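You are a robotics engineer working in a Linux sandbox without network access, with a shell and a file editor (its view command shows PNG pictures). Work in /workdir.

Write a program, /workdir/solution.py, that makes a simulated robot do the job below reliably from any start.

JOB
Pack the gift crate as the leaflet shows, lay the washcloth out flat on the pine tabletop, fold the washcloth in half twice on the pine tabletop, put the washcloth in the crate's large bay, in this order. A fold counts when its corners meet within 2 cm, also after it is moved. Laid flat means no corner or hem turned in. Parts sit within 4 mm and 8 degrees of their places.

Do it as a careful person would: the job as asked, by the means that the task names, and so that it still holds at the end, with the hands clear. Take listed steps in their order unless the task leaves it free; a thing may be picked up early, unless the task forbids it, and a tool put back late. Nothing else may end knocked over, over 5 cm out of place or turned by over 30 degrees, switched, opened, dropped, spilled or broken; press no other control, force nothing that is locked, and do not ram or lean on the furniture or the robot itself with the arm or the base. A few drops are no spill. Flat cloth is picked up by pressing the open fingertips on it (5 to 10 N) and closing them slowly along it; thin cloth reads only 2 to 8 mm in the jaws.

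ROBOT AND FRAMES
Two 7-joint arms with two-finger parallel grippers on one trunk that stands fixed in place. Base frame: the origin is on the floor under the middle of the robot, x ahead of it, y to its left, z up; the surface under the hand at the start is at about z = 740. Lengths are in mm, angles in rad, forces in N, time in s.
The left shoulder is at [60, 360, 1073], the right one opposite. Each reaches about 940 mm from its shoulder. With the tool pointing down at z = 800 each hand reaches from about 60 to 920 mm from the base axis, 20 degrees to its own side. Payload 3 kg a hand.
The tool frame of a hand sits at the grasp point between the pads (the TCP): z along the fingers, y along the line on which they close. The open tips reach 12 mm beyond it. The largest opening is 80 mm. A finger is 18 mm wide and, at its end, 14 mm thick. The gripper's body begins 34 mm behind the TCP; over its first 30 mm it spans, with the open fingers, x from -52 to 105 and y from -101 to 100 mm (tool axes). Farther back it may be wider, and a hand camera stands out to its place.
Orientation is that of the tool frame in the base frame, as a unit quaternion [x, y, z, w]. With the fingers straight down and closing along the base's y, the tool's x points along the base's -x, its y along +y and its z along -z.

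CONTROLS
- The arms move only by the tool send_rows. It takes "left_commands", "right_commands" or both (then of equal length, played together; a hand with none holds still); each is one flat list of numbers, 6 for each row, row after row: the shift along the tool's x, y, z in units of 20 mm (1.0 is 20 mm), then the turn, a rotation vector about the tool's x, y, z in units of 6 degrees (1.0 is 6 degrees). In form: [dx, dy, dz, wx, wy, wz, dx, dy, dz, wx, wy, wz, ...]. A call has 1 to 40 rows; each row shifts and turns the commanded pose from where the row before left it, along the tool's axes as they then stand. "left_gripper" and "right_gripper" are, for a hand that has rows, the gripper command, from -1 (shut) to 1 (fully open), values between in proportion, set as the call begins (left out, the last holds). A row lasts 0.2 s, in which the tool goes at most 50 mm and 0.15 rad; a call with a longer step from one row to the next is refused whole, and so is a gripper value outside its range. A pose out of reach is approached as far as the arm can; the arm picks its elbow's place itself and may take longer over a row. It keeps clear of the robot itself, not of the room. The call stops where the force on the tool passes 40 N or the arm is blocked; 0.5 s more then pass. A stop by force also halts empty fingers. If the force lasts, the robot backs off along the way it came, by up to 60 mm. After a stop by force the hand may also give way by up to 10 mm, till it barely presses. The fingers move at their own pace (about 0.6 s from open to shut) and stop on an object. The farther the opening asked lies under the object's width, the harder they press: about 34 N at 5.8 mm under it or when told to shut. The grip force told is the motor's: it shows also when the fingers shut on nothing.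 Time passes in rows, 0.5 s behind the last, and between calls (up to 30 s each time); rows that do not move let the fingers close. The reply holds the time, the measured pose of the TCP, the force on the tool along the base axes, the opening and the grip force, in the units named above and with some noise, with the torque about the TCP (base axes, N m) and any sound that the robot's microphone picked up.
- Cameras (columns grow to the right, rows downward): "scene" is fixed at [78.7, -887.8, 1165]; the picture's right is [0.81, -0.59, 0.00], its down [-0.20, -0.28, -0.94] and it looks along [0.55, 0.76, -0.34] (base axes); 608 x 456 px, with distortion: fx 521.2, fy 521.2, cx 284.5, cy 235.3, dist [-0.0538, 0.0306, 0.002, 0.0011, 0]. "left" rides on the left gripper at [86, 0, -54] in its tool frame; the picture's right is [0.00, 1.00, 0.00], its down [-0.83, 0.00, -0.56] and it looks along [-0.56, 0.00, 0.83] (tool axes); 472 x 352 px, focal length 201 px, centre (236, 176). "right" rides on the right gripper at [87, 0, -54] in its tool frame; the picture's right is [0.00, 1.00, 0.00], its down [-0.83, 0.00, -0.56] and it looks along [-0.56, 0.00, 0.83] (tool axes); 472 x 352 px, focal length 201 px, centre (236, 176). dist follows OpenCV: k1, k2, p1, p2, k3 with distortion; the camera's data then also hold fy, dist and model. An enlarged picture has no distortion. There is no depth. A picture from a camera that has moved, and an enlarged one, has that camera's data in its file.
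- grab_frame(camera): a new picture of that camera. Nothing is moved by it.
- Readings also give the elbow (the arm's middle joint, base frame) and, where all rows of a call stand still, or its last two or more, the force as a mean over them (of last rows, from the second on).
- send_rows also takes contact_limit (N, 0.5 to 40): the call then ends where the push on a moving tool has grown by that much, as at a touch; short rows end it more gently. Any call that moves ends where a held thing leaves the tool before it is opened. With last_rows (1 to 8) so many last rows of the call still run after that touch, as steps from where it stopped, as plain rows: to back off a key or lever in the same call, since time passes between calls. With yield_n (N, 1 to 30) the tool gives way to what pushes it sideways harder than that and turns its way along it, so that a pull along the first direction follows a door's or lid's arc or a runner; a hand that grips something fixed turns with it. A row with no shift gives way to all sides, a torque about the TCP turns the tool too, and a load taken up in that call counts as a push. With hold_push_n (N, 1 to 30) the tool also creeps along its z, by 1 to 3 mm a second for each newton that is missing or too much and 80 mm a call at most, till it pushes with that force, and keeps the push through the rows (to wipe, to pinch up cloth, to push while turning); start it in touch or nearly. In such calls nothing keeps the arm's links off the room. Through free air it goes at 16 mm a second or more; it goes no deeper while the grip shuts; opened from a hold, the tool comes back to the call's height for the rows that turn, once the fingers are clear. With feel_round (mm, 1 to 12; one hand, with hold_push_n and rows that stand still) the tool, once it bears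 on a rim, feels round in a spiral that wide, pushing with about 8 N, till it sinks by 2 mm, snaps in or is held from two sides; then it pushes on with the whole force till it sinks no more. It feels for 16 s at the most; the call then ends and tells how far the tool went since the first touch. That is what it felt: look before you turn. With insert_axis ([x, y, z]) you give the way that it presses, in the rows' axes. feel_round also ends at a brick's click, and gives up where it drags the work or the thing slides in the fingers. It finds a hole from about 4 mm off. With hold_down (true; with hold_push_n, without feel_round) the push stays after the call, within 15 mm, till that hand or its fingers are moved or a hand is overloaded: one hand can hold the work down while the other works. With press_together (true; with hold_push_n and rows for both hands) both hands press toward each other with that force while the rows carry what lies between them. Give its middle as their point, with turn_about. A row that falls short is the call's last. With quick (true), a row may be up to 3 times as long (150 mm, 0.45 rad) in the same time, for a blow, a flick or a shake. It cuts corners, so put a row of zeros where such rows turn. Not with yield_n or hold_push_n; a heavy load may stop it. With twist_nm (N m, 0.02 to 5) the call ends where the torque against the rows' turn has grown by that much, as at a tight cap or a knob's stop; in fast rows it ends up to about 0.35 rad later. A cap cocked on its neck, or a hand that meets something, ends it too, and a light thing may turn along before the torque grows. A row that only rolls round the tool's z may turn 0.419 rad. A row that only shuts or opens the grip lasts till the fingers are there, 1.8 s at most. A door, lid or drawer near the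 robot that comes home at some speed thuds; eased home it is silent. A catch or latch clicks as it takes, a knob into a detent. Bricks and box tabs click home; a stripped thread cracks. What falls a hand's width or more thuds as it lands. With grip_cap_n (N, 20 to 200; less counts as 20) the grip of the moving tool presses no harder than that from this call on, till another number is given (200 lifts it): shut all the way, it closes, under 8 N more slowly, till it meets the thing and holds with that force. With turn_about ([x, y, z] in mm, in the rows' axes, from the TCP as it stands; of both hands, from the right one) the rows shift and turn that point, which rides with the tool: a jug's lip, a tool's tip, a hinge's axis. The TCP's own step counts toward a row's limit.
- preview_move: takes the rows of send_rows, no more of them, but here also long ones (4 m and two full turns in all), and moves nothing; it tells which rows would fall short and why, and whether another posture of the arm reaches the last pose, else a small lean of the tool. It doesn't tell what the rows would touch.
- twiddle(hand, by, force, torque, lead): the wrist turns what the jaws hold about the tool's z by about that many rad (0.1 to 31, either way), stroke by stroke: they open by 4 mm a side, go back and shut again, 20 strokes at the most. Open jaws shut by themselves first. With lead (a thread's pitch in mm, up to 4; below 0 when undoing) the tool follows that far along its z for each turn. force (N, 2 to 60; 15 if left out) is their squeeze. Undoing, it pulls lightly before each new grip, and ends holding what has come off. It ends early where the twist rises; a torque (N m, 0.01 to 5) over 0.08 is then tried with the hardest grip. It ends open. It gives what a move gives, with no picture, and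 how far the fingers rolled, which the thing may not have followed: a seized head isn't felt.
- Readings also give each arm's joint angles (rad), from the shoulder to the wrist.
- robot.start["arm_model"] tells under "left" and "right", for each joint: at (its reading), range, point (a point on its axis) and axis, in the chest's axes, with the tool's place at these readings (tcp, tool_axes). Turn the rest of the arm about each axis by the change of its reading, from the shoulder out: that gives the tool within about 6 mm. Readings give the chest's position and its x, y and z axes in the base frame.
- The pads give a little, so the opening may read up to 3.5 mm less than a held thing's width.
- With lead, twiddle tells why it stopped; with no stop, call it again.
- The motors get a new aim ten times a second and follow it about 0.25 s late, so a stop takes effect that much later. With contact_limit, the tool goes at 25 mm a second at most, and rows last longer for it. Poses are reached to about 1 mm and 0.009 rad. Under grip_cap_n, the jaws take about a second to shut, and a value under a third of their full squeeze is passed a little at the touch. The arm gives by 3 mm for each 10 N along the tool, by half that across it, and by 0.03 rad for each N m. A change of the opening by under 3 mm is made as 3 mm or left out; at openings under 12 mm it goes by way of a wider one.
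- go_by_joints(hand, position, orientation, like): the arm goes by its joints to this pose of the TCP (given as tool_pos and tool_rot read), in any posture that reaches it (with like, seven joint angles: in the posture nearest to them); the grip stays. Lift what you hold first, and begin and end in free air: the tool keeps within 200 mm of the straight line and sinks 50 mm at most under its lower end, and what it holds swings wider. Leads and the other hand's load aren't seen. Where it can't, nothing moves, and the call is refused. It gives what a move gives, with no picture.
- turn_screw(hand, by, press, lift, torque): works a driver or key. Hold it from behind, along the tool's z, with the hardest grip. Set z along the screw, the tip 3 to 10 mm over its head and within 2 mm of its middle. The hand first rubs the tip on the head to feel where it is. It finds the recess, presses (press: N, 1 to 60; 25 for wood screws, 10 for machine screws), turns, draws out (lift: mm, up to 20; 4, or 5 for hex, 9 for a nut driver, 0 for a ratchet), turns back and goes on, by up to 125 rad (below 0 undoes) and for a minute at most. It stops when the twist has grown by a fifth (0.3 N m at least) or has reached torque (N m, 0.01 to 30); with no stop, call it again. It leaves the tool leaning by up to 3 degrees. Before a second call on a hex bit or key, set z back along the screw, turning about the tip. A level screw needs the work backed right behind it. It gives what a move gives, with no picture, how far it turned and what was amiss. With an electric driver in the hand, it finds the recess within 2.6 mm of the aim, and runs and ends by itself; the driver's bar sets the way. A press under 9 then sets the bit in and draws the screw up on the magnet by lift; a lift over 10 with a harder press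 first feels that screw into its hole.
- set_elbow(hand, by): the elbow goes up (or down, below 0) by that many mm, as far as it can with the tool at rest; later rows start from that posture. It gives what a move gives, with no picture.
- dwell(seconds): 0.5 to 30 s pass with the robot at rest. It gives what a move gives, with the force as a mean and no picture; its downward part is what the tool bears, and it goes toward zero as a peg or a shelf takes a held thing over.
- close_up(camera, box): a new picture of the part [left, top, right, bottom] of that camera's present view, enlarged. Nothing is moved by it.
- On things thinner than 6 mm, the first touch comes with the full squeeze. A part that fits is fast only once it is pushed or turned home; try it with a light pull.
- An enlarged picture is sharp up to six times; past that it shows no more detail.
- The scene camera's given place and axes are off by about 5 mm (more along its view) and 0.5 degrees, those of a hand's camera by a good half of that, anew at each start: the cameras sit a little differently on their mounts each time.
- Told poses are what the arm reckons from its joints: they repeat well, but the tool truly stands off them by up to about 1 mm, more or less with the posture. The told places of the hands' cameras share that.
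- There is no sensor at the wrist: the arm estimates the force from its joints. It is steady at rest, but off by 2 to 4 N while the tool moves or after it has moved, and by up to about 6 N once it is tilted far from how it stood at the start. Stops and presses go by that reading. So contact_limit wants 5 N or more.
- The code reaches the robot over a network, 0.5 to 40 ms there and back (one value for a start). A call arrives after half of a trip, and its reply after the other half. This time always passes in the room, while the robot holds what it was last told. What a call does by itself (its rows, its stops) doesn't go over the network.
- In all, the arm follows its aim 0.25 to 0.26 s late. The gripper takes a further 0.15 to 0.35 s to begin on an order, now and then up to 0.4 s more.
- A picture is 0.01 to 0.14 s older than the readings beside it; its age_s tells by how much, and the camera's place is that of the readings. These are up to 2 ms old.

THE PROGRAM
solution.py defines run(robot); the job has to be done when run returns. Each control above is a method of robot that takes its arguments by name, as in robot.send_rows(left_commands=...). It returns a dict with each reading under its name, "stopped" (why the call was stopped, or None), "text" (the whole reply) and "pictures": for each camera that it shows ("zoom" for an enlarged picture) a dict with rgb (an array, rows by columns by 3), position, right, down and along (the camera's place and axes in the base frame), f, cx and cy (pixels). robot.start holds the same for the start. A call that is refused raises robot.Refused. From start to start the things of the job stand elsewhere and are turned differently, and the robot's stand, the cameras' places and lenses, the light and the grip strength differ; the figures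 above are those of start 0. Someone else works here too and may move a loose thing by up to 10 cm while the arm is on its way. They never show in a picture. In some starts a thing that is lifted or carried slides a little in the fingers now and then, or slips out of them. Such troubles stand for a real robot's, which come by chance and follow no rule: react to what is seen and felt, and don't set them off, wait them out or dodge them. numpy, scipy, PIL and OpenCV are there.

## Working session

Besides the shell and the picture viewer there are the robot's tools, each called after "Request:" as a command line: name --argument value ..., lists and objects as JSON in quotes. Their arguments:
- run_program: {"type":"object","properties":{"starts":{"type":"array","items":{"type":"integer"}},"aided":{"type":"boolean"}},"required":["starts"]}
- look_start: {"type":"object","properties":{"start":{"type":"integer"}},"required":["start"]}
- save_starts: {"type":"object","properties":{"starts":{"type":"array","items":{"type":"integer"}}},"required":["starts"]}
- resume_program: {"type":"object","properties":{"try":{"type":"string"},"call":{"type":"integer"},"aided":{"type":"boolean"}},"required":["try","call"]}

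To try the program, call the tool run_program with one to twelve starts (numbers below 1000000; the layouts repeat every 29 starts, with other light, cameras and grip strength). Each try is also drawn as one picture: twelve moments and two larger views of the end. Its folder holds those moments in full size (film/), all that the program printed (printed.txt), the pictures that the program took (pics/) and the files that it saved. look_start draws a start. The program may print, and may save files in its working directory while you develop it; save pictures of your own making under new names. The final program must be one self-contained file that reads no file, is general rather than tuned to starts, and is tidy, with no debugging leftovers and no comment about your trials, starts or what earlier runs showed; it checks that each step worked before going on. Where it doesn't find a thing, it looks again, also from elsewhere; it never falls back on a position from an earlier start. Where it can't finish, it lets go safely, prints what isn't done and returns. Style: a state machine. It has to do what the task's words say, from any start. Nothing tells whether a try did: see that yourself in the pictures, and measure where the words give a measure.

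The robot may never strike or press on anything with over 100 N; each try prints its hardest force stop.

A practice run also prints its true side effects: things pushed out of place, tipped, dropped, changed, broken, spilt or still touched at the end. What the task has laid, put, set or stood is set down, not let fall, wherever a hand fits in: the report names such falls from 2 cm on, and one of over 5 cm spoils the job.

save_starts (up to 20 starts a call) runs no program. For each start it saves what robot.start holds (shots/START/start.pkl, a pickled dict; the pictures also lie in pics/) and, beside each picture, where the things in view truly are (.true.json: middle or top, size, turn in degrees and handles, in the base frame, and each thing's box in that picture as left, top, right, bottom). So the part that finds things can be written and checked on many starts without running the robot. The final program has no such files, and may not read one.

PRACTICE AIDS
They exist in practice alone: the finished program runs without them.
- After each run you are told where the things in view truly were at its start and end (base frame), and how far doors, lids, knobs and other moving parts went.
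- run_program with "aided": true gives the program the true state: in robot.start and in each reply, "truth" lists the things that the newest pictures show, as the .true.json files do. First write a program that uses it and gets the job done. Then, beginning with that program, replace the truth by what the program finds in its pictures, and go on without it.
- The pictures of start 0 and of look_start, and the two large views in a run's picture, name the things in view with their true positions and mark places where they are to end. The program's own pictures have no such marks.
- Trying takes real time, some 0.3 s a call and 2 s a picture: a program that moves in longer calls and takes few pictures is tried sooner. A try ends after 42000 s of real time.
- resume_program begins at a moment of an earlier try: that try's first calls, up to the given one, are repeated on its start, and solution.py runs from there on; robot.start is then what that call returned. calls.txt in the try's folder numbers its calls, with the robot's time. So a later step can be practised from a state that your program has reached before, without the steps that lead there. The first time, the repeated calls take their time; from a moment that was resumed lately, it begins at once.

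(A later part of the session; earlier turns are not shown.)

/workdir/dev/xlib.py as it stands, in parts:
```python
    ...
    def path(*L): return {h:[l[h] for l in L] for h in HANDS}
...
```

```bash
cd /workdir && cat src/d_plan.py src/e_scene.py src/f_pack.py
```

```text
# ---------------------------------------------------------------- planning grips and ways

PITCHES = (0.0, -10.0, 10.0, -20.0, 20.0, -30.0, -40.0)


def grip_pose(part, spot, yaw, pitch):
    return Pose(at(spot, spot[3] + part.grip_height), yaw, heading(yaw) * pitch)


def grips_at(hand, part, spot, bodies, play):
    """The grips that fit at a spot with the jaws `play` wider than the part: (pitch, width) -> [(cost, pose)]."""
    bodies = [body for body in bodies if body.distance(at(spot, 30.0)) < 200.0]
    skins = {width: Gripper(None, width + play).skin() for _, width, _ in part.grips}
    grips = {}
    for pitch, (turn, width, cost) in itertools.product(PITCHES, part.grips):
        for yaw in allowed_yaws(hand, spot, spot[2] + turn):
            pose, skin = grip_pose(part, spot, yaw, pitch), skins[width]
            spare = min(reach_left(hand, pose), reach_left(hand, pose.shifted(UP * 90)))
            if spare < 0:
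                continue
            room = np.min(clearance(pose.place(skin), bodies) / np.where(skin[:, 2] > -34, 1.0, 2.5))
            if room > 0.5:
                total = cost + 30 * np.exp(-room / 2.5) + 6 * np.exp(-spare / 8) + abs(pitch) / 10
                grips.setdefault((pitch, width), []).append((total, pose))
    return grips


class Transfer:
    """How one hand takes a part and where it leaves it; `seat` is in the crate's frame."""
    TAKE_PLAY, LEAVE_PLAY = 16.0, 5.0

    def __init__(self, hand, part, seat, pitch, width, take, leave):
        self.hand, self.part, self.seat, self.pitch, self.width = hand, part, seat, pitch, width
        self.take, self.leave = take, leave

    @classmethod
    def best(cls, part, crate, seat, bodies, hand_costs):
        options = []
        for hand, extra in hand_costs.items():
            takes = grips_at(hand, part, part.spot, bodies, cls.TAKE_PLAY)
            leaves = grips_at(hand, part, crate.spot_of(seat), bodies, cls.LEAVE_PLAY) if takes else {}
            options += [(extra + a + b + abs(take.yaw - leave.yaw) / 90, (hand, part, seat, *grip, take, leave))
                        for grip in takes for a, take in takes[grip] for b, leave in leaves.get(grip, ())]
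        return cls(*min(options, key=lambda option: option[0])[1]) if options else None


class Hold:
    """How a part sits in a hand: its own frame in the tool's."""

    def __init__(self, rot, pos):
        self.rot, self.pos = rot, pos

    @classmethod
    def of(cls, spot, pose):
        return cls(pose.rot.T @ about_z(spot[2]), pose.rot.T @ (at(spot, spot[3]) - pose.pos))

    def slid(self, by):
        """After a shift and a turn (degrees) about the TCP."""
        turn = Rotation.from_rotvec(np.radians(by[3:])).as_matrix()
        return Hold(turn @ self.rot, turn @ self.pos + by[:3])

    def in_tool(self, points):
        return np.asarray(points, float) @ self.rot.T + self.pos

    def pose_for(self, spot, yaw_near):
        """The tool pose that stands the part upright at the spot."""
        rot = about_z(spot[2]) @ self.rot.T
        return Pose.from_matrix(at(spot, spot[3]) - rot @ self.pos, rot, yaw_near)


def route(start, goal, skin, bodies, room=14.0):
    """Waypoints that go up, across at the lowest height that leaves room, and down."""
    ends = [start.pos[2] - TABLE_Z, goal.pos[2] - TABLE_Z]
    count = int(np.linalg.norm(goal.pos - start.pos) / 12 + abs(goal.yaw - start.yaw) / 7) + 2
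    for height in np.arange(min(ends), max(max(ends), 300.0) + 20.0, 20.0):
        a, b = start.raised_to(max(height, ends[0])), goal.raised_to(max(height, ends[1]))
        if all(clearance(a.toward(b, share).place(skin), bodies).min() > room for share in np.linspace(0, 1, count)):
            break
    return [a] * bool(height > ends[0]) + [b] * bool(height > ends[1]) + [goal]


# ---------------------------------------------------------------- what is known of the table

class Scene:
    """What has been seen so far, and the moves that keep clear of it."""
    REST_POSES = {"left": Pose(at((450, 380), 320), 0, (-14, 0)), "right": Pose(at((450, -400), 300), 45)}

    def __init__(self, arms):
        self.arms, self.parts = arms, leaflet_parts()
        self.crate = Crate(self.parts)
        self.table = self.leaflet = self.rest = None
        self.white = {hand: np.zeros(3) for hand in HANDS}
        self.calibrated = set()

    def bodies(self, but=None):
        found = [body for body in (self.table, self.leaflet, self.rest) if body]
        if self.crate.spot is not None:
            found += self.crate.solids() + self.crate.contents()
        return found + [solid for part in self.parts if part is not but and not part.packed and part.spot is not None
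                        for solid in part.solids(part.spot)]

    def screens(self, hand, but=None):
        """What may hide an edge from a hand's camera."""
        loose = [part for part in self.parts if part is not but and (part.packed or part.spot is not None)]
        return [Gripper(self.arms.pose(hand), self.arms.gap(hand))] + [
            solid for part in loose for solid in part.solids(self.crate.spot_of(part.seat) if part.packed else part.spot)]

    def travel(self, hand, goal, load=(), **options):
        """Take a hand, and the points of its load, to a pose over everything that is in the way."""
        skin = np.vstack([Gripper(None, self.arms.gap(hand)).skin(), np.reshape(load, (-1, 3))])
        bodies = self.bodies(but=options.pop("but", None))
        way = route(self.arms.pose(hand), goal, skin, bodies) if bodies else [goal]
        stopped = self.arms.move({hand: way}, **options)
        if stopped:
            raise Trouble(f"the {hand} hand was stopped on its way: {stopped}")

    def park(self, hand):
        if np.linalg.norm(self.arms.pose(hand).pos - self.REST_POSES[hand].pos) > 20:
            self.travel(hand, self.REST_POSES[hand])

    def view_of(self, hand, points, turn, distance, pitch=0.0, aside=(0.0, 0.0)):
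        """Go and take a picture of the points; `turn` is the hand's yaw from the direction of its arm."""
        target = np.mean(points, 0) + np.r_[aside, 0.0]
        yaw = bearing(target - SHOULDER[hand]) + (turn if hand == "right" else -turn)
        self.travel(hand, viewing_pose(hand, target, yaw, distance, pitch), gap=80, rest=1)
        return self.arms.look(hand, points)

    def find_crate(self):
        """Look over the table from one place after another until the insert shows."""
        grid = Grid((330, -480), (960, 380), 2.0)
        self.park("left")
        for xy in ((620, -120), (690, -20), (540, -220), (690, -260), (540, 20)):
            self.travel("right", Pose(at(xy, 340)), gap=80)
            view = self.arms.look("right")
            spot = self.crate.find(view, grid)
            if spot is not None:
                self.crate.spot = spot
                return view
        raise Trouble("the crate is nowhere to be seen")

    def calibrate(self, hand):
        """Learn how the hand's camera sits on its mount, and what white looks like to it."""
        views, screens = [], []
        for turn, distance, aside in ((-30, 220, (-30, 50)), (0, 200, (0, -110)), (90, 220, (-110, 0)),
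                                      (180, 200, (-20, 60)), (180, 220, (-30, -100))):
            aside = np.multiply(aside, (1, 1 if hand == "right" else -1))
            views.append(self.view_of(hand, self.crate.insert_hull(), turn, distance, aside=aside))
            screens.append(self.screens(hand))
        spot, mount, share = self.crate.calibrate(views, screens)
        if share < 0.6:
            raise Trouble("the pictures of the crate do not agree")
        seam = placed(strokes([(98, -85, Crate.INSERT), (98, 85, Crate.INSERT)]), spot)
        insert = np.median([view.sample(seam, tones(view)).reshape(-1, 3) for view in views], (0, 1))
        self.white[hand] = insert * [0, 1, 1] + [0.0, -0.05, 0.1]       # the insert is a little warmer than white
        self.crate.spot, self.arms.mount[hand] = spot, mount
        self.calibrated.add(hand)

    def find_bounds(self, views):
        """The table's edges and the leaflet, from where the pine ends."""
        palettes = [colours(view, self.white["right"]) for view in views]
        x, y = self.crate.spot[:2]

        def edge(low, high, axis, sign, colour="pine", slant=None):
            grid = Grid(low, high, 2.0)
            points = grid.level(0.0)
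            if slant:
                points[..., 2] += (points[..., 0] - slant) / Leaflet.SLANT
            shown = mosaic(views, [np.ones_like(palette[colour]) for palette in palettes], points)
            share = mosaic(views, [palette[colour] for palette in palettes], points).sum(1 - axis)
            seen = shown.sum(1 - axis) > 10
            places = np.moveaxis(grid.xy, axis, 0)[seen, 0, axis]
            place, rise = border(places, sign * share[seen] / shown.sum(1 - axis)[seen]) if seen.any() else (0, 0)
            if rise < 0.15:
                raise Trouble("an edge of the table or the leaflet does not show")
            return place

        near = edge((x - 350, y - 300), (x - 120, y + 400), 0, 1)
        right = edge((near + 20, y - 520), (near + 330, y - 200), 1, 1)
        left = edge((near + 20, y + 300), (near + 450, y + 650), 1, -1)
        foot = edge((x + 90, right + 50), (x + 330, right + 230), 0, -1)
        end = edge((foot + 25, right + 300), (foot + 70, right + 600), 1, -1, "white", foot)
        self.table, self.leaflet = Table(near, right, left), Leaflet(foot, end)

    def free_table(self, grid):
        points = grid.level(0.0)
        beside = box_distance(own_frame(points, self.crate.spot)[..., :2], Crate.HALF)
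        return self.table.holds(grid.xy) & (beside > 5) & (self.leaflet.distance(points) > 0)

    def survey(self):
        """Find the loose parts beside the crate; returns the pictures."""
        x, y = self.crate.spot[:2]
        area = np.vstack([placed(rectangle((0, 0), (215, 135), height), (x - 20, y - 245, 0, 0)) for height in (0, 50)])
        return [self.view_of("right", area, 80, 340, -15, (aside, 0)) for aside in (60, -70)]

    def find_parts(self, views):
        palettes = [colours(view, self.white["right"]) for view in views]
        grid = Grid((self.table.near - 60, self.table.right - 60), (self.leaflet.foot + 60, self.crate.spot[1]), 2.0)
        for part in self.parts:
            if not part.packed:
                spot = part.find(views, palettes, grid, getattr(part, "REST", 0.0), self.free_table(grid))
                part.spot = None if spot is None else part.measure(views, spot)[0]


# ---------------------------------------------------------------- packing the crate

class Packer:
    """The steps that bring one part after another to its seat."""
    GRIP_N = 30
    HOVER = 3.0         # a part is lined up this far above its place

    def __init__(self, scene):
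        self.scene, self.arms, self.crate = scene, scene.arms, scene.crate
        self.move = self.hold = None

    def next_part(self):
        return next((part for part in self.scene.parts if not part.packed), None)

    def plan(self):
        """Choose hand and grip; a part that no hand can both take and seat changes hands in the large bay."""
        part = self.next_part()
        if part.spot is None:
            raise Trouble(f"the {part.name} is not to be seen")
        bodies = self.scene.bodies(but=part)
        self.move = (Transfer.best(part, self.crate, part.seat, bodies, {"right": 0.0, "left": 3.0})
                     or Transfer.best(part, self.crate, np.r_[Crate.BAY, 0.0, Crate.FLOOR], bodies, {"right": 0.0}))
        if not self.move:
            raise Trouble(f"no grip fits the {part.name}")
        self.scene.park(other(self.move.hand))
        if self.move.hand not in self.scene.calibrated:
            self.scene.calibrate(self.move.hand)

    def sight_part(self, view, within):
        """Find the part again near where it was; returns how far it had moved."""
        part, hand = self.move.part, self.move.hand
        span = within + part.radius + 16
        grid = Grid(part.spot[:2] - span, part.spot[:2] + span, 1.5)
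        near = np.linalg.norm(grid.xy - part.spot[:2], axis=-1) < within
        spot = part.find([view], [colours(view, self.scene.white[hand])], grid, part.spot[3], near)
        if spot is None:
            raise Trouble(f"the {part.name} is no longer where it was")
        spot[2] = part.spot[2] + wrap(spot[2] - part.spot[2], 180)
        spot, _ = part.measure([view], spot, self.scene.screens(hand, but=part))
        moved = np.linalg.norm(spot[:2] - part.spot[:2]) + abs(spot[2] - part.spot[2]) / 2
        part.spot = spot
        return moved

    def fit_part(self, reaches):
        part, hand = self.move.part, self.move.hand
        view = self.arms.look(hand, placed(part.hull(6.0), part.spot))
        spot, share = part.measure([view], part.spot, self.scene.screens(hand, but=part), reaches)
        if share < 0.3:
            raise Trouble(f"the {part.name} is not between the fingers")
        part.spot = spot

    def take_pose(self):
        part, yaw = self.move.part, self.move.take.yaw
        if len(part.yaws) > 1:
            yaw += wrap(part.spot[2] - yaw, 90)
        return grip_pose(part, part.spot, yaw, self.move.pitch)

    def pick(self):
        part, hand, arms = self.move.part, self.move.hand, self.arms
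        if isinstance(part, Divider):
            aside = heading(part.spot[2] + 90) * 75 * -np.sign(heading(part.spot[2] + 90)[1])
            target = at(part.spot[:2] + aside, 30)
            self.scene.travel(hand, viewing_pose(hand, target, self.move.take.yaw, 230, -12), gap=80, rest=1)
            moved = self.sight_part(arms.look(hand, placed(part.hull(25.0), part.spot)), 30)
            self.scene.rest = Solid(np.r_[part.spot[:3], 0.0], (0, 0), (70, 20), 19.0)
        above = self.take_pose().raised_to(part.spot[3] + part.height + 32)
        self.scene.travel(hand, above, gap=self.move.width + Transfer.TAKE_PLAY, rest=1)
        if isinstance(part, Divider):
            arms.look(hand, placed(part.hull(10.0), part.spot))
        else:
            moved = self.sight_part(arms.look(hand, placed(part.hull(22.0), part.spot)), 25)
        if moved > 7:
            raise Trouble(f"the {part.name} has been moved")
        take = self.take_pose()
        if arms.move({hand: [take.raised_to(part.spot[3] + part.height + 20), take]}, step=5, contact_limit=7):
            raise Trouble(f"the fingers met something above the {part.name}")
        arms.move({hand: take})
        arms.look(hand, placed(part.hull(6.0), part.spot))
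        arms.wait(hand, gap=0, grip_cap_n=self.GRIP_N)
        self.check_grip()
        arms.look(hand, placed(part.hull(6.0), part.spot))
        self.hold = Hold.of(part.spot, arms.pose(hand))
        self.hold = Hold(Hold.of(part.spot, take).rot, self.hold.pos * [1, 0, 1])

    def check_grip(self):
        if not -4.5 < self.arms.gap(self.move.hand) - self.move.width < 3.0:
            raise Trouble(f"the {self.move.part.name} is not in the jaws")

    def seat_pose(self, height, offset=(0.0, 0.0)):
        """The pose that holds the part over its seat with its foot at this height."""
        move = self.move
        spot = self.crate.spot_of(move.seat + np.r_[offset, 0.0, 0.0])
        yaw = bearing((move.leave.rot @ self.hold.rot)[:, 0])
        if len(move.part.yaws) > 1:
            yaw += wrap(spot[2] - yaw, 180)
        return self.hold.pose_for(np.r_[spot[:2], yaw, height], move.leave.yaw)

    def sight_crate(self):
        hand, part = self.move.hand, self.move.part
        pose = self.arms.pose(hand)
        foot = pose.place(self.hold.pos)
        held = part.solids(np.r_[foot[:2], bearing((pose.rot @ self.hold.rot)[:, 0]), foot[2] - TABLE_Z])
        view = self.arms.look(hand, self.crate.insert_hull())
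        spot, share = self.crate.measure(view, self.crate.spot, self.scene.screens(hand, but=part) + held)
        if share > 0.5:
            self.crate.spot = spot

    def carry(self):
        part, hand, arms = self.move.part, self.move.hand, self.arms
        arms.move({hand: arms.pose(hand).shifted(UP * 22)}, step=11)
        self.check_grip()
        self.scene.travel(hand, self.seat_pose(Crate.RIM + 16), self.hold.in_tool(part.hull()), but=part, step=30)
        self.check_grip()

    def insert(self):
        part, hand, arms, seat = self.move.part, self.move.hand, self.arms, self.move.seat
        mouth = part.mouth if seat is part.seat else seat[3]
        self.sight_crate()
        arms.look(hand, arms.pose(hand).place(self.hold.in_tool(part.hull(6.0))))
        for offset in [(0.0, 0.0)] + [1.1 * heading(angle) for angle in (0, 180, 90, 270, 45, 225, 135, 315)]:
            for _ in range(4):
                arms.move({hand: self.seat_pose(mouth + self.HOVER, offset)}, step=8)
                miss = arms.pose(hand).place(self.hold.pos) - self.seat_pose(0, offset).place(self.hold.pos)
                if np.linalg.norm(miss[:2]) < 0.3:
                    break
            arms.move({hand: [self.seat_pose(mouth - 4, offset), self.seat_pose(seat[3] - 8, offset)]},
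                      step=(2, 3), contact_limit=7)
            depth = arms.pose(hand).place(self.hold.pos)[2] - TABLE_Z
            print("DEPTH", part.name, offset, round(depth, 1))
            if depth < max(mouth - 6, seat[3] + 2):
                break
        else:
            raise Trouble(f"the {part.name} does not go in")
        arms.wait(hand, gap=self.move.width + Transfer.LEAVE_PLAY + 3 * (self.move.width < 10))
        arms.move({hand: arms.pose(hand).raised_to(seat[3] + part.height + 32)}, step=15)
        self.hold, part.spot, part.packed = None, self.crate.spot_of(seat), seat is part.seat
        arms.look(hand, placed(part.hull(22.0), part.spot))
```

```bash
cd /workdir && cat dev/trace.py dev/x6.py dev/util.py dev/xlib.py dev/x4.py show.py; ls runs | tail -30
```

```text
# ---- development tracing (not part of the final program)
import pickle as _pk, time as _tm
class Tracer:
    def __init__(s,robot):
        s.r=robot; s.start=robot.start; s.Refused=robot.Refused; s.n=0; s.seen=set(); s.truth={}; s.t0=_tm.time(); s.read=robot.start; s._tr(robot.start)
    def _tr(s,r):
        for t in r.get('truth') or []: s.truth[t['name']]=t
    def __getattr__(s,name):
        def f(**kw):
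            try: r=getattr(s.r,name)(**kw)
            except s.r.Refused as e:
                print('   REFUSED',name,e); raise
            s.n+=1; s._tr(r)
            if name in('grab_frame','close_up'):
                p=dict(list(r['pictures'].values())[0]); p['cam']=kw['camera']; p['truth']=r.get('truth'); p['read']={k:v for k,v in s.read.items() if k not in('pictures','truth','text','arm_model')}
                p['rgb']=cv2.imencode('.png',p['rgb'])[1]
                _pk.dump(p,open('c%03d.pkl'%s.n,'wb')); print('  #%d %s %s'%(s.n,name,kw))
            elif 'time' in r:
                s.read=r
                o='  #%d t%.1f'%(s.n,r['time'])
                for h in HANDS:
                    if h+'_commands' in kw or kw.get('hand')==h:
                        a=Arms(s); a.now=r; p=a.pose(h)
                        o+=' %s[%d] %s y%.1f l%s F%s g%.1f'%(h[0].upper(),len(kw.get(h+'_commands',[]))//6,r[h+'_tool_pos'],p.yaw,np.round(p.lean,1).tolist(),np.round(a.force(h),1).tolist(),r[h+'_finger_gap'])
                o+=' '+' '.join('%s=%s'%(k,v) for k,v in kw.items() if 'comm' not in k and 'gripper' not in k)
                if r['stopped']: o+=' STOP '+str(r['stopped'])
                ex=[l for l in r['text'].split('\n') if not l.startswith(('time','left_','right_','chest','left joints','right joints'))]
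                if ex: o+=' TXT '+' | '.join(ex)
                print(o.replace(', ',','))
                for t in r.get('truth') or []:
                    if 'foot_top_z' in t:
                        k=(t['name'],tuple(t['centre']),t['yaw'],t['tilt'])
                        if k not in s.seen and s.n>3: print('        ~',t['name'],np.int32(t['centre']).tolist(),'y%d t%d'%(t['yaw'],t['tilt']))
                        s.seen.add(k)
                    if t['name']=='washcloth' and t['own_corners']!=s.__dict__.get('lc'):
                        s.lc=t['own_corners']; print('        cloth',str(np.int32(t['own_corners']).tolist()).replace(', ',','),t.get('lies_open'),t['top_z'],{k:v for k,v in t.items() if k not in('own_corners','corners','name','box','centre','top_z','lies_open')} or '')
            return r
        return f

def _pad():
    print(' '*2100)
def _start_no():
    import os,re
    m=re.search(r'start(\d+)',os.getcwd())
    return int(m.group(1))
np.set_printoptions(precision=2,suppress=True,linewidth=170)
_fo=fit_outline
def fit_outline(s,p,g,*a):
    r=_fo(s,p,g,*a); print('      FIT',r[0],'d',r[0]-g,'q%.2f'%r[1],[len(x[2]) for x in s]); return r
def run(robot):
    try: run_(robot)
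    except Trouble as e: print('TROUBLE',e)
    finally: _pad()
def run_(robot):
    R=Tracer(robot); A=Arms(R); S=Scene(A); K=Packer(S)
    v=S.find_crate(); vl=A.look('left'); S.calibrate('right'); V=S.survey(); S.find_bounds(V+[v,vl]); S.find_parts(V)
    print('BOUNDS',vars(S.table),vars(S.leaflet),R.truth.get('pine tabletop'))
    n=0
    while K.next_part() and n<4:
        try:
            K.plan(); m=K.move; print('PLAN',m.part.name,m.hand,m.pitch,m.width,m.take.yaw,m.leave.yaw,m.seat)
            K.pick(); K.carry(); K.insert()
        except Trouble as e:
            print('TROUBLE',e); n+=1
            if K.hold and A.gap(m.hand)>1.5: return
            K.hold=None
            A.move({m.hand:A.pose(m.hand).raised_to(150)}); S.find_parts(S.survey())
    S.park('left')
    S.view_of('right',S.crate.insert_hull(),0,260,-15)
import sys,glob,pickle,os
sys.path[:0]=['/workdir','/workdir/dev']
import numpy as np, cv2
from mont import mont
np.set_printoptions(precision=2,suppress=True,linewidth=170)
def src(): return ''.join(open(f).read() for f in sorted(glob.glob('/workdir/src/*.py')))
def lp(f):
    p=pickle.load(open(f,'rb')); p['rgb']=cv2.imdecode(p['rgb'],1); return p
def rundir(n):
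    n,_,s=str(n).partition('.')
    return sorted(glob.glob('/workdir/runs/%03d_*'%int(n)+('t'+s if s else '')))[0]
def overlay(v,lines,size=440,pad=8,gain=True):
    px=np.vstack([v.pixels(l).reshape(-1,2) for l in lines if len(l)]); lo=np.maximum(px.min(0)-pad,-5); hi=np.minimum(px.max(0)+pad,[477,357]); k=size/max(hi-lo)
    im=cv2.warpAffine(v.rgb[...,::-1],np.array([[k,0,-lo[0]*k],[0,k,-lo[1]*k]]),tuple(np.int32((hi-lo)*k)),flags=cv2.INTER_CUBIC)
    if gain: im=np.uint8(np.clip(im*(230/max(np.percentile(im,99),1)),0,255))
    for l,c in zip(lines,((0,255,0),(255,0,255),(255,255,0),(0,0,255))):
        for a in (v.pixels(l.mean(1))-lo)*k: cv2.circle(im,tuple(np.int32(a*16)),18,c,-1,cv2.LINE_AA,4)
    return im

def purple(rgb):
    r,g,b=np.moveaxis(cv2.GaussianBlur(rgb,(0,0),0.7).astype(np.float32)+4,-1,0)
    return ((b>1.22*g)&(r>1.0*g)&(b>1.02*r)).astype(np.float32)
def must(s):
    if s: raise Trouble(s)
def survey(A,T):
    p=leaned_to_reach('left',Pose(at(T+[-100,232],320),0,(-14,0)))
    must(A.move({'left':[A.pose('left').raised_to(max(120,A.pose('left').pos[2]-740)),p]},gap=80))
    G=Grid(T+[-330,20],T+[200,460])
    v=A.look('left',[at(T+[a,b],0) for a in(-310,150) for b in(30,440)])
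    print('SURVEY',str(np.int32(A.robot.truth['washcloth']['own_corners']-np.r_[T,740]).tolist()).replace(', ',','),A.robot.truth['washcloth']['lies_open'],A.robot.truth['washcloth']['top_z'])
    return G,v.sample(G.level(3),purple(v.rgb))>0.5
def inward(G,m,c):
    d=G.xy-c[:2]; k=m&(np.linalg.norm(d,axis=-1)<40)
    return unit(d[k].mean(0))
def pinch(A,h,xy,yaw,gap=60,high=110,push=5,z=18,lean=(0,0)):
    p=leaned_to_reach(h,Pose(at(xy,z),yaw,lean))
    must(A.move({h:[p.raised_to(high),p.raised_to(z+25),p]},step=[46,46,25],gap=gap))
    A.wait(h,4,hold_push_n=push)
    A.wait(h,1,hold_push_n=push,gap=0)
    print('PINCH',A.gap(h))
    must(A.gap(h)<1 and 'empty')
    return p
def near_yaw(h,c,y,ref):
    lo,hi=yaw_range(h,c); return float(np.clip(ref+wrap(y-ref),lo,hi))
def side(R,c,r=190):
    v=View(R.start['pictures']['scene']); px=v.pixels(c); s=r*v.f/np.linalg.norm(c-v.pos)
    try: R.close_up(camera='scene',box=[int(max(0,px[0]-s)),int(max(0,px[1]-s*.75)),int(min(607,px[0]+s)),int(min(455,px[1]+s*.75))])
    except R.Refused: pass
def run(robot):
    try: run_(robot)
    except Trouble as e: print('TROUBLE',e)
    finally: _pad()
def spread(A,R,T):
    own=lambda k: np.array(R.truth['washcloth']['own_corners'][k])
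    G,m=survey(A,T)
    c=own(2); d=inward(G,m,c)
    yaw=min(allowed_yaws('left',c,bearing(-d)),key=abs)
    p=pinch(A,'left',c[:2]+d*28,yaw)
    q=Pose(at(T+[-215,125],22),-135)
    must(A.move({'left':[p.raised_to(50),q.raised_to(50),q]},step=30))
    A.wait('left',1,gap=60)
    A.move({'left':[q.shifted(np.r_[heading(-135)*10,30]),q.shifted(np.r_[heading(-135)*10,100])]})
    G,m=survey(A,T)
    a=own(2); da=inward(G,m,a); b=own(3); db=inward(G,m,b)
    pa=pinch(A,'right',a[:2]+da*28,near_yaw('right',a,bearing(da),45),high=140)
    pb=pinch(A,'left',b[:2]+db*28,near_yaw('left',b,bearing(db),-150),gap=66)
    def both(x,z,w): return {'right':leaned_to_reach('right',Pose(at(T+[x,232-w/2],z),55)),'left':leaned_to_reach('left',Pose(at(T+[x,232+w/2],z),-55))}
    def path(*L): return {h:[l[h] for l in L] for h in HANDS}
    must(A.move(path({'right':pa.raised_to(120),'left':pb.raised_to(120)},both(-150,340,215)),step=40))
    A.move(both(-150,340,280),contact_limit=5,step=4)
    w=np.linalg.norm(A.pose('left').pos-A.pose('right').pos)-9; print('W',round(w))
    x=80
    while reach_left('right',both(x,265,w)['right'])<0: x-=5
    must(A.move(path(both(x,320,w),both(x,265,w),both(x-60,190,w),both(x-260,60,w),both(x-330,42,w),both(x-332,22,w)),step=[35,20,30,30,20,10]))
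    A.wait(HANDS,1,gap=60)
    A.move({h:[A.pose(h).shifted([-8,0,25]),A.pose(h).shifted([-8,0,120])] for h in HANDS})
    A.move({'right':Pose(at(T+[-280,-120],200),70)})
    survey(A,T)
STARTS=[0,1,3,12,18,19,27,2,5,15,17,21]
# gap inset pinchlean releaselean | carry
VARS=[(50,10,0,0,'open'),(50,10,0,25,'closed'),(44,2,8,0,'corner'),(44,2,8,25,'open'),(36,4,12,0,'closed'),(60,10,0,0,'corner'),(50,5,0,0,'far'),(50,10,8,0,'open'),(50,5,8,0,'far'),(50,10,0,0,'closed'),(50,10,0,0,'corner'),(50,5,0,0,'open')]
def path(*L): return {h:[l[h] for l in L] for h in HANDS}
def run_(robot):
    R=Tracer(robot); A=Arms(R); k=STARTS.index(_start_no())
    gap,inset,pl,rl,carry=V=VARS[k]
    print('VAR',V)
    T=np.array(R.truth['pine tabletop']['top'][:2])
    own=lambda k: np.array(R.truth['washcloth']['own_corners'][k])
    mid=lambda *k: np.mean([own(i)[:2] for i in k],0)
    spread(A,R,T)
    need=T[0]+22-min(own(0)[0],own(1)[0])
    if need>12:
        if k%2:
            p=leaned_to_reach('left',Pose(at(mid(0,1)-[30,0],19),0))
            A.move({'left':[p.raised_to(60),p]},gap=80); A.wait('left',4,hold_push_n=4)
            A.move({'left':A.pose('left').shifted([need,0,0])},step=12,hold_push_n=4)
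        else:
            p=pinch(A,'left',mid(0,1)-[10,0],-90,gap=50)
            A.move({'left':[p.shifted([0,0,6]),leaned_to_reach('left',p.shifted([need-15,0,6]))]},step=20); A.wait('left',1,gap=60)
        survey(A,T)
    must(R.truth['washcloth']['lies_open']<0.88 and 'not flat')
    d=unit(mid(0,1)-mid(2,3)); n=np.array([-d[1],d[0]]); e=unit(own(3)[:2]-own(2)[:2])
    g={'right':own(2)[:2]+e*30+d*inset,'left':own(3)[:2]-e*30+d*inset}; Y={'right':bearing(d)+90,'left':bearing(d)-90}
    P={h:leaned_to_reach(h,Pose(at(g[h],18+pl*.45),Y[h],d*pl)) for h in HANDS}
    must(A.move({h:[P[h].raised_to(110),P[h].raised_to(45),P[h]] for h in HANDS},step=[46,46,25],gap=gap))
    A.wait(HANDS,4,hold_push_n=5); A.wait(HANDS,1,hold_push_n=5,gap=0)
    print('PINCH',A.gap('right'),A.gap('left')); must(min(map(A.gap,HANDS))<1 and 'empty')
    back=max(0,mid(0,1)[0]-(T[0]-118))
    must(A.move({h:[Pose(at(g[h]+d*15,45),Y[h]),Pose(at(g[h]+d*25-[back,0],55),Y[h])] for h in HANDS},step=25))
    for h,c in(('right',2),('left',3)): print('PINCH',np.round(own(c)-A.pose(h).pos)); A.look(h)
    e=unit(own(0)[:2]-own(1)[:2]); d=np.array([e[1],-e[0]]); m=mid(0,1); w=np.linalg.norm(g['left']-g['right'])
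    def both(s,z,l=0): return {h:leaned_to_reach(h,Pose(at(m-d*s+e*sg*w/2,z),bearing(d)-sg*90,-d*l)) for h,sg in(('right',-1),('left',1))}
    must(A.move(path(both(210,120),both(150,140),both(90,122,rl/2),both(48,80,rl),both(30,34+rl*.3,rl)),step=22))
    side(R,at(m,50)); A.look('left'); A.look('right')
    A.wait(HANDS,1,gap=50)
    A.move({h:[A.pose(h).shifted(np.r_[d*15,25]),A.pose(h).shifted(np.r_[d*15,100])] for h in HANDS},step=[15,40])
    A.move({'right':Pose(at(T+[-250,-420],250),45)})
    survey(A,T)
    must(max(np.linalg.norm(own(0)-own(3)),np.linalg.norm(own(1)-own(2)))>50 and 'bad fold')
    a=mid(1,2)-d*60; b=mid(0,3)-d*60; e=unit(b-a); L=np.linalg.norm(b-a)
    p=pinch(A,'left',a+e*(inset+6),bearing(d),gap=gap+6,z=24,lean=e*0)
    A.look('left')
    Q=lambda s,z,l=0: Pose(at(b-e*s,z),bearing(d),-e*l)
    must(A.move({'left':[Q(L-45,50),Q(205,115),Q(150,135),Q(95,120,rl/2),Q(52,85,rl),Q(36,42+rl*.3,rl)]},step=22))
    side(R,at(b,50)); A.look('left')
    A.wait('left',1,gap=56); q=A.pose('left')
    A.move({'left':[q.shifted(np.r_[e*15,25]),q.shifted(np.r_[e*15,80])]},step=[15,40])
    survey(A,T); side(R,at(T+[-190,300],20))
    must(max(np.linalg.norm(own(i)-own(j)) for i in range(4) for j in range(4))>60 and 'bad fold')
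    c=mid(0,1,2,3); bay=np.array(R.truth["crate's large bay"]['top'][:2])
    g,yaw,out={'open':(c-d*65-e*20,0,[0,1]),'closed':(c-d*72-e*122,0,[0,-1]),'corner':(c-(d+e)*27,45,[.707,.707]),'far':(c-d*20-e*60,-90,[0,1])}[carry]
    p=pinch(A,'left',g,yaw+bearing(d),gap=76,z=32,push=8); A.look('left')
    out=np.array(out); back=unit(c-(d+e)*72-g); y2=0 if carry=='far' else yaw; r=62 if carry=='corner' else 42
    must(A.move({'left':[p.shifted(np.r_[back*15,50]),p.shifted(np.r_[back*60,170]),Pose(at(bay-out*55,205),y2)]},step=30))
    side(R,at(bay,130))
    must(A.move({'left':[Pose(at(bay-out*55,r+85),y2),Pose(at(bay+out*(r-10),65),y2),Pose(at(bay+out*r,45),y2)]},step=18))
    A.look('left'); A.wait('left',1,gap=60); q=A.pose('left')
    A.move({'left':[q.shifted([0,0,30]),Pose(at(bay+[40,0],220),0,(-20,0))]},step=[15,40]); A.look('left')
    print('SURVEY',str(np.int32(R.truth['washcloth']['own_corners']-np.r_[bay,740]).tolist()).replace(', ',','),R.truth['washcloth']['lies_open'],R.truth['washcloth']['top_z'])
import sys; sys.path.insert(0,'dev')
from util import *
# usage: show.py cols scale run[:a-b or :a,b,c] ...
fs=[]
for a in sys.argv[3:]:
    r,_,sel=a.partition(':')
    for f in sorted(glob.glob(rundir(r)+'/c*.pkl')):
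        n=int(os.path.basename(f)[1:-4])
        if not sel or any((int(s.split('-')[0])<=n<=int(s.split('-')[-1])) for s in sel.split(',')): fs.append((f,'%s:%d'%(r,n)))
cv2.imwrite('tmp/a.png',mont([lp(f)['rgb'][...,::-1] for f,_ in fs],int(sys.argv[1]),float(sys.argv[2]),[l for _,l in fs]))
009_start0
009_start1
009_start12
009_start15
009_start17
009_start18
009_start19
009_start2
009_start21
009_start27
009_start3
009_start5
010_start0
010_start1
010_start13
010_start14
010_start15
010_start19
010_start2
010_start20
010_start25
010_start4
010_start7
010_start9
011_start0
011_start1
011_start14
011_start15
011_start2
011_start25
```

View /workdir/start0/pics/000_scene.png

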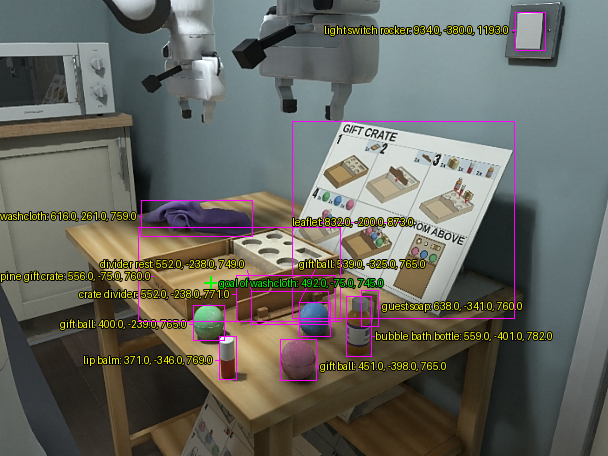

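```bash
cd /workdir && for s in 0 1 3 12 18 19 27 2 5 15 17 21; do echo == $s; grep -E "VAR|SURVEY|PINCH|TROUBLE|^W " runs/009_start$s/printed.txt | cut -c1-130; done
```

```text
== 0
VAR (50, 10, 0, 0, 'open')
SURVEY [[-57,381,3],[-93,275,3],[40,110,3],[69,323,4]] 0.35 798.0
PINCH 7.3
SURVEY [[-26,337,3],[-124,280,3],[-232,101,3],[13,189,6]] 0.4 791.0
PINCH 7.0
PINCH 4.4
W 209
SURVEY [[-15,401,3],[-2,104,3],[-286,120,15],[-301,338,4]] 0.85 779.0
PINCH 4.7
SURVEY [[21,387,3],[15,105,3],[-271,112,16],[-270,375,3]] 0.89 765.0
PINCH 2.9 4.7
TROUBLE out of reach
== 1
VAR (50, 10, 0, 25, 'closed')
SURVEY [[-40,343,3],[-97,246,3],[-7,61,3],[77,267,4]] 0.37 793.0
PINCH 4.8
SURVEY [[-25,322,3],[-114,262,3],[-245,114,15],[34,182,5]] 0.38 790.0
PINCH 4.8
PINCH 4.4
W 219
TROUBLE out of reach
== 3
VAR (44, 2, 8, 0, 'corner')
SURVEY [[-126,385,3],[-174,285,3],[-27,131,3],[-19,352,4]] 0.37 793.0
PINCH 4.8
SURVEY [[-115,374,4],[-184,297,3],[-230,99,26],[-25,287,4]] 0.36 791.0
PINCH 4.8
PINCH 4.4
W 211
SURVEY [[-8,366,4],[-39,71,3],[-324,106,3],[-271,356,23]] 0.91 767.0
PINCH 4.6
SURVEY [[37,364,4],[25,74,3],[-265,90,3],[-239,348,25]] 0.93 766.0
PINCH 0.0 0.0
TROUBLE empty
== 12
VAR (44, 2, 8, 25, 'open')
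SURVEY [[-115,376,3],[-195,300,3],[-108,113,3],[-25,319,5]] 0.36 795.0
PINCH 5.9
SURVEY [[-110,366,6],[-198,304,3],[-242,102,23],[-29,285,5]] 0.36 793.0
PINCH 4.8
PINCH 3.7
W 232
SURVEY [[-35,376,3],[-66,101,3],[-255,86,16],[-246,372,17]] 0.79 775.0
SURVEY [[52,376,3],[16,93,3],[-191,82,26],[-169,372,16]] 0.84 766.0
TROUBLE not flat
== 18
VAR (36, 4, 12, 0, 'closed')
SURVEY [[-85,355,3],[-123,249,3],[48,118,3],[32,336,4]] 0.39 797.0
PINCH 5.1
SURVEY [[-71,353,3],[-140,270,3],[-243,111,18],[11,228,4]] 0.35 795.0
PINCH 4.6
PINCH 3.8
W 224
SURVEY [[-56,374,3],[-52,78,3],[-268,93,31],[-293,367,28]] 0.73 784.0
PINCH 4.3
SURVEY [[6,369,3],[27,83,3],[-191,85,32],[-235,356,23]] 0.74 778.0
TROUBLE not flat
== 19
VAR (60, 10, 0, 0, 'corner')
SURVEY [[-55,351,3],[-140,282,3],[-72,82,3],[29,273,3]] 0.37 796.0
PINCH 4.6
SURVEY [[-53,335,5],[-142,291,3],[-238,100,15],[9,231,3]] 0.36 791.0
PINCH 4.6
PINCH 4.4
W 213
SURVEY [[-9,374,3],[-35,78,3],[-322,116,2],[-298,345,13]] 0.89 784.0
SURVEY [[44,373,3],[23,77,3],[-266,95,3],[-249,383,3]] 0.98 750.0
PINCH 2.8 4.4
PINCH [ -1. -23.  -1.]
PINCH [ -8.  24. -14.]
SURVEY [[-95,392,3],[-89,95,3],[-89,102,12],[-82,388,13]] 0.51 760.0
PINCH 5.0
SURVEY [[-93,367,3],[-53,221,3],[-99,400,3],[-79,362,10]] 0.35 780.0
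TROUBLE bad fold
== 27
VAR (50, 5, 0, 0, 'far')
SURVEY [[-103,349,3],[-144,255,3],[18,117,3],[10,334,4]] 0.36 793.0
PINCH 8.1
SURVEY [[-86,330,4],[-164,271,3],[-235,113,13],[2,247,5]] 0.34 791.0
PINCH 4.6
PINCH 4.3
W 225
SURVEY [[-4,372,3],[-10,74,3],[-295,93,3],[-295,359,3]] 0.95 766.0
PINCH 4.6
SURVEY [[24,367,3],[20,80,3],[-271,90,3],[-269,371,3]] 0.97 754.0
PINCH 3.0 3.2
PINCH [ -1. -29. -13.]
PINCH [-12.  19. -18.]
SURVEY [[-93,383,3],[-88,93,3],[-88,95,20],[-89,380,19]] 0.52 760.0
PINCH 4.3
SURVEY [[-91,362,3],[-42,212,3],[-104,398,8],[-85,361,10]] 0.35 778.0
TROUBLE bad fold
== 2
VAR (50, 10, 8, 0, 'open')
SURVEY [[-114,359,3],[-168,265,3],[-27,105,3],[-3,319,6]] 0.37 796.0
PINCH 4.5
SURVEY [[-105,350,3],[-174,277,3],[-236,105,19],[-13,267,7]] 0.34 792.0
PINCH 4.5
PINCH 4.5
W 212
SURVEY [[-34,351,4],[-76,57,3],[-281,84,6],[-265,365,19]] 0.81 772.0
SURVEY [[61,351,4],[25,57,3],[-175,77,10],[-167,367,20]] 0.84 761.0
TROUBLE not flat
== 5
VAR (50, 5, 8, 0, 'far')
SURVEY [[-125,379,4],[-174,287,3],[-59,119,3],[-12,342,7]] 0.36 794.0
PINCH 4.8
SURVEY [[-115,369,8],[-181,294,3],[-221,93,7],[-22,281,9]] 0.35 790.0
PINCH 4.5
PINCH 4.5
W 221
SURVEY [[-65,381,3],[-46,212,36],[-270,82,16],[-261,360,14]] 0.61 776.0
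PINCH 5.1
SURVEY [[38,375,3],[9,216,38],[-226,104,19],[-150,385,13]] 0.63 778.0
TROUBLE not flat
== 15
VAR (50, 10, 0, 0, 'closed')
SURVEY [[-98,351,3],[-172,277,3],[-83,88,3],[-7,293,4]] 0.37 795.0
PINCH 6.2
SURVEY [[-94,346,4],[-174,285,3],[-230,94,12],[-12,269,4]] 0.35 793.0
PINCH 4.8
PINCH 4.3
W 216
SURVEY [[-344,141,-737],[-163,45,-737],[-331,206,-726],[-253,318,-737]] 0.46 31.0
SURVEY [[-344,141,-737],[-163,45,-737],[-331,206,-726],[-253,318,-737]] 0.46 31.0
TROUBLE not flat
== 17
VAR (50, 10, 0, 0, 'corner')
SURVEY [[-93,389,3],[-145,298,3],[-32,128,3],[18,352,5]] 0.37 794.0
PINCH 4.7
SURVEY [[-78,362,10],[-158,302,3],[-238,103,21],[-4,262,6]] 0.37 787.0
PINCH 4.7
PINCH 5.3
W 223
SURVEY [[-67,366,3],[-89,69,3],[-303,98,32],[-326,364,-50]] 0.82 775.0
PINCH 4.3
SURVEY [[30,359,3],[19,70,3],[-195,84,34],[-266,356,5]] 0.88 777.0
PINCH 5.0 4.3
PINCH [ 11. -15.  24.]
PINCH [ 1. 22.  3.]
SURVEY [[-102,350,3],[-133,57,3],[-110,199,21],[-142,372,14]] 0.39 783.0
TROUBLE bad fold
== 21
VAR (50, 5, 0, 0, 'open')
SURVEY [[-121,343,3],[-206,276,3],[-157,79,7],[-37,268,4]] 0.33 800.0
PINCH 5.6
SURVEY [[-120,340,3],[-206,277,3],[-223,88,11],[-46,250,4]] 0.32 799.0
PINCH 5.3
PINCH 3.4
W 222
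SURVEY [[-102,397,3],[-114,192,3],[-322,74,-2],[-316,347,-85]] 0.72 775.0
SURVEY [[36,395,3],[-4,191,3],[-211,76,7],[-255,361,3]] 0.88 770.0
PINCH 4.2 0.0
TROUBLE empty
```

```bash
cd /workdir && python3 show.py 4 0.8 9.0 && python3 -c "
import pickle,json
t=json.load(open('shots/0/pics/000_left.true.json')) if __import__('os').path.exists('shots/0/pics/000_left.true.json') else None
print([x for x in (t if isinstance(t,list) else t.get('things',t)) if 'cloth' in str(x)])
"; ls shots/0 shots/0/pics
```

```text
[{'name': 'washcloth', 'centre': [616.0, 261.0, 759.0], 'corners': [[522.0, 350.0, 744.0], [688.0, 100.0, 743.0], [717.0, 140.0, 759.0], [591.0, 371.0, 743.0]], 'top_z': 798.0, 'own_corners': [[591.0, 371.0, 743.0], [555.0, 265.0, 743.0], [688.0, 100.0, 743.0], [717.0, 313.0, 744.0]], 'lies_open': 0.35, 'box': [228, 67, 396, 186]}]
shots/0:
pics
start.pkl

shots/0/pics:
000_left.json
000_left.png
000_left.true.json
000_right.json
000_right.png
000_right.true.json
000_scene.json
000_scene.png
000_scene.true.json
```

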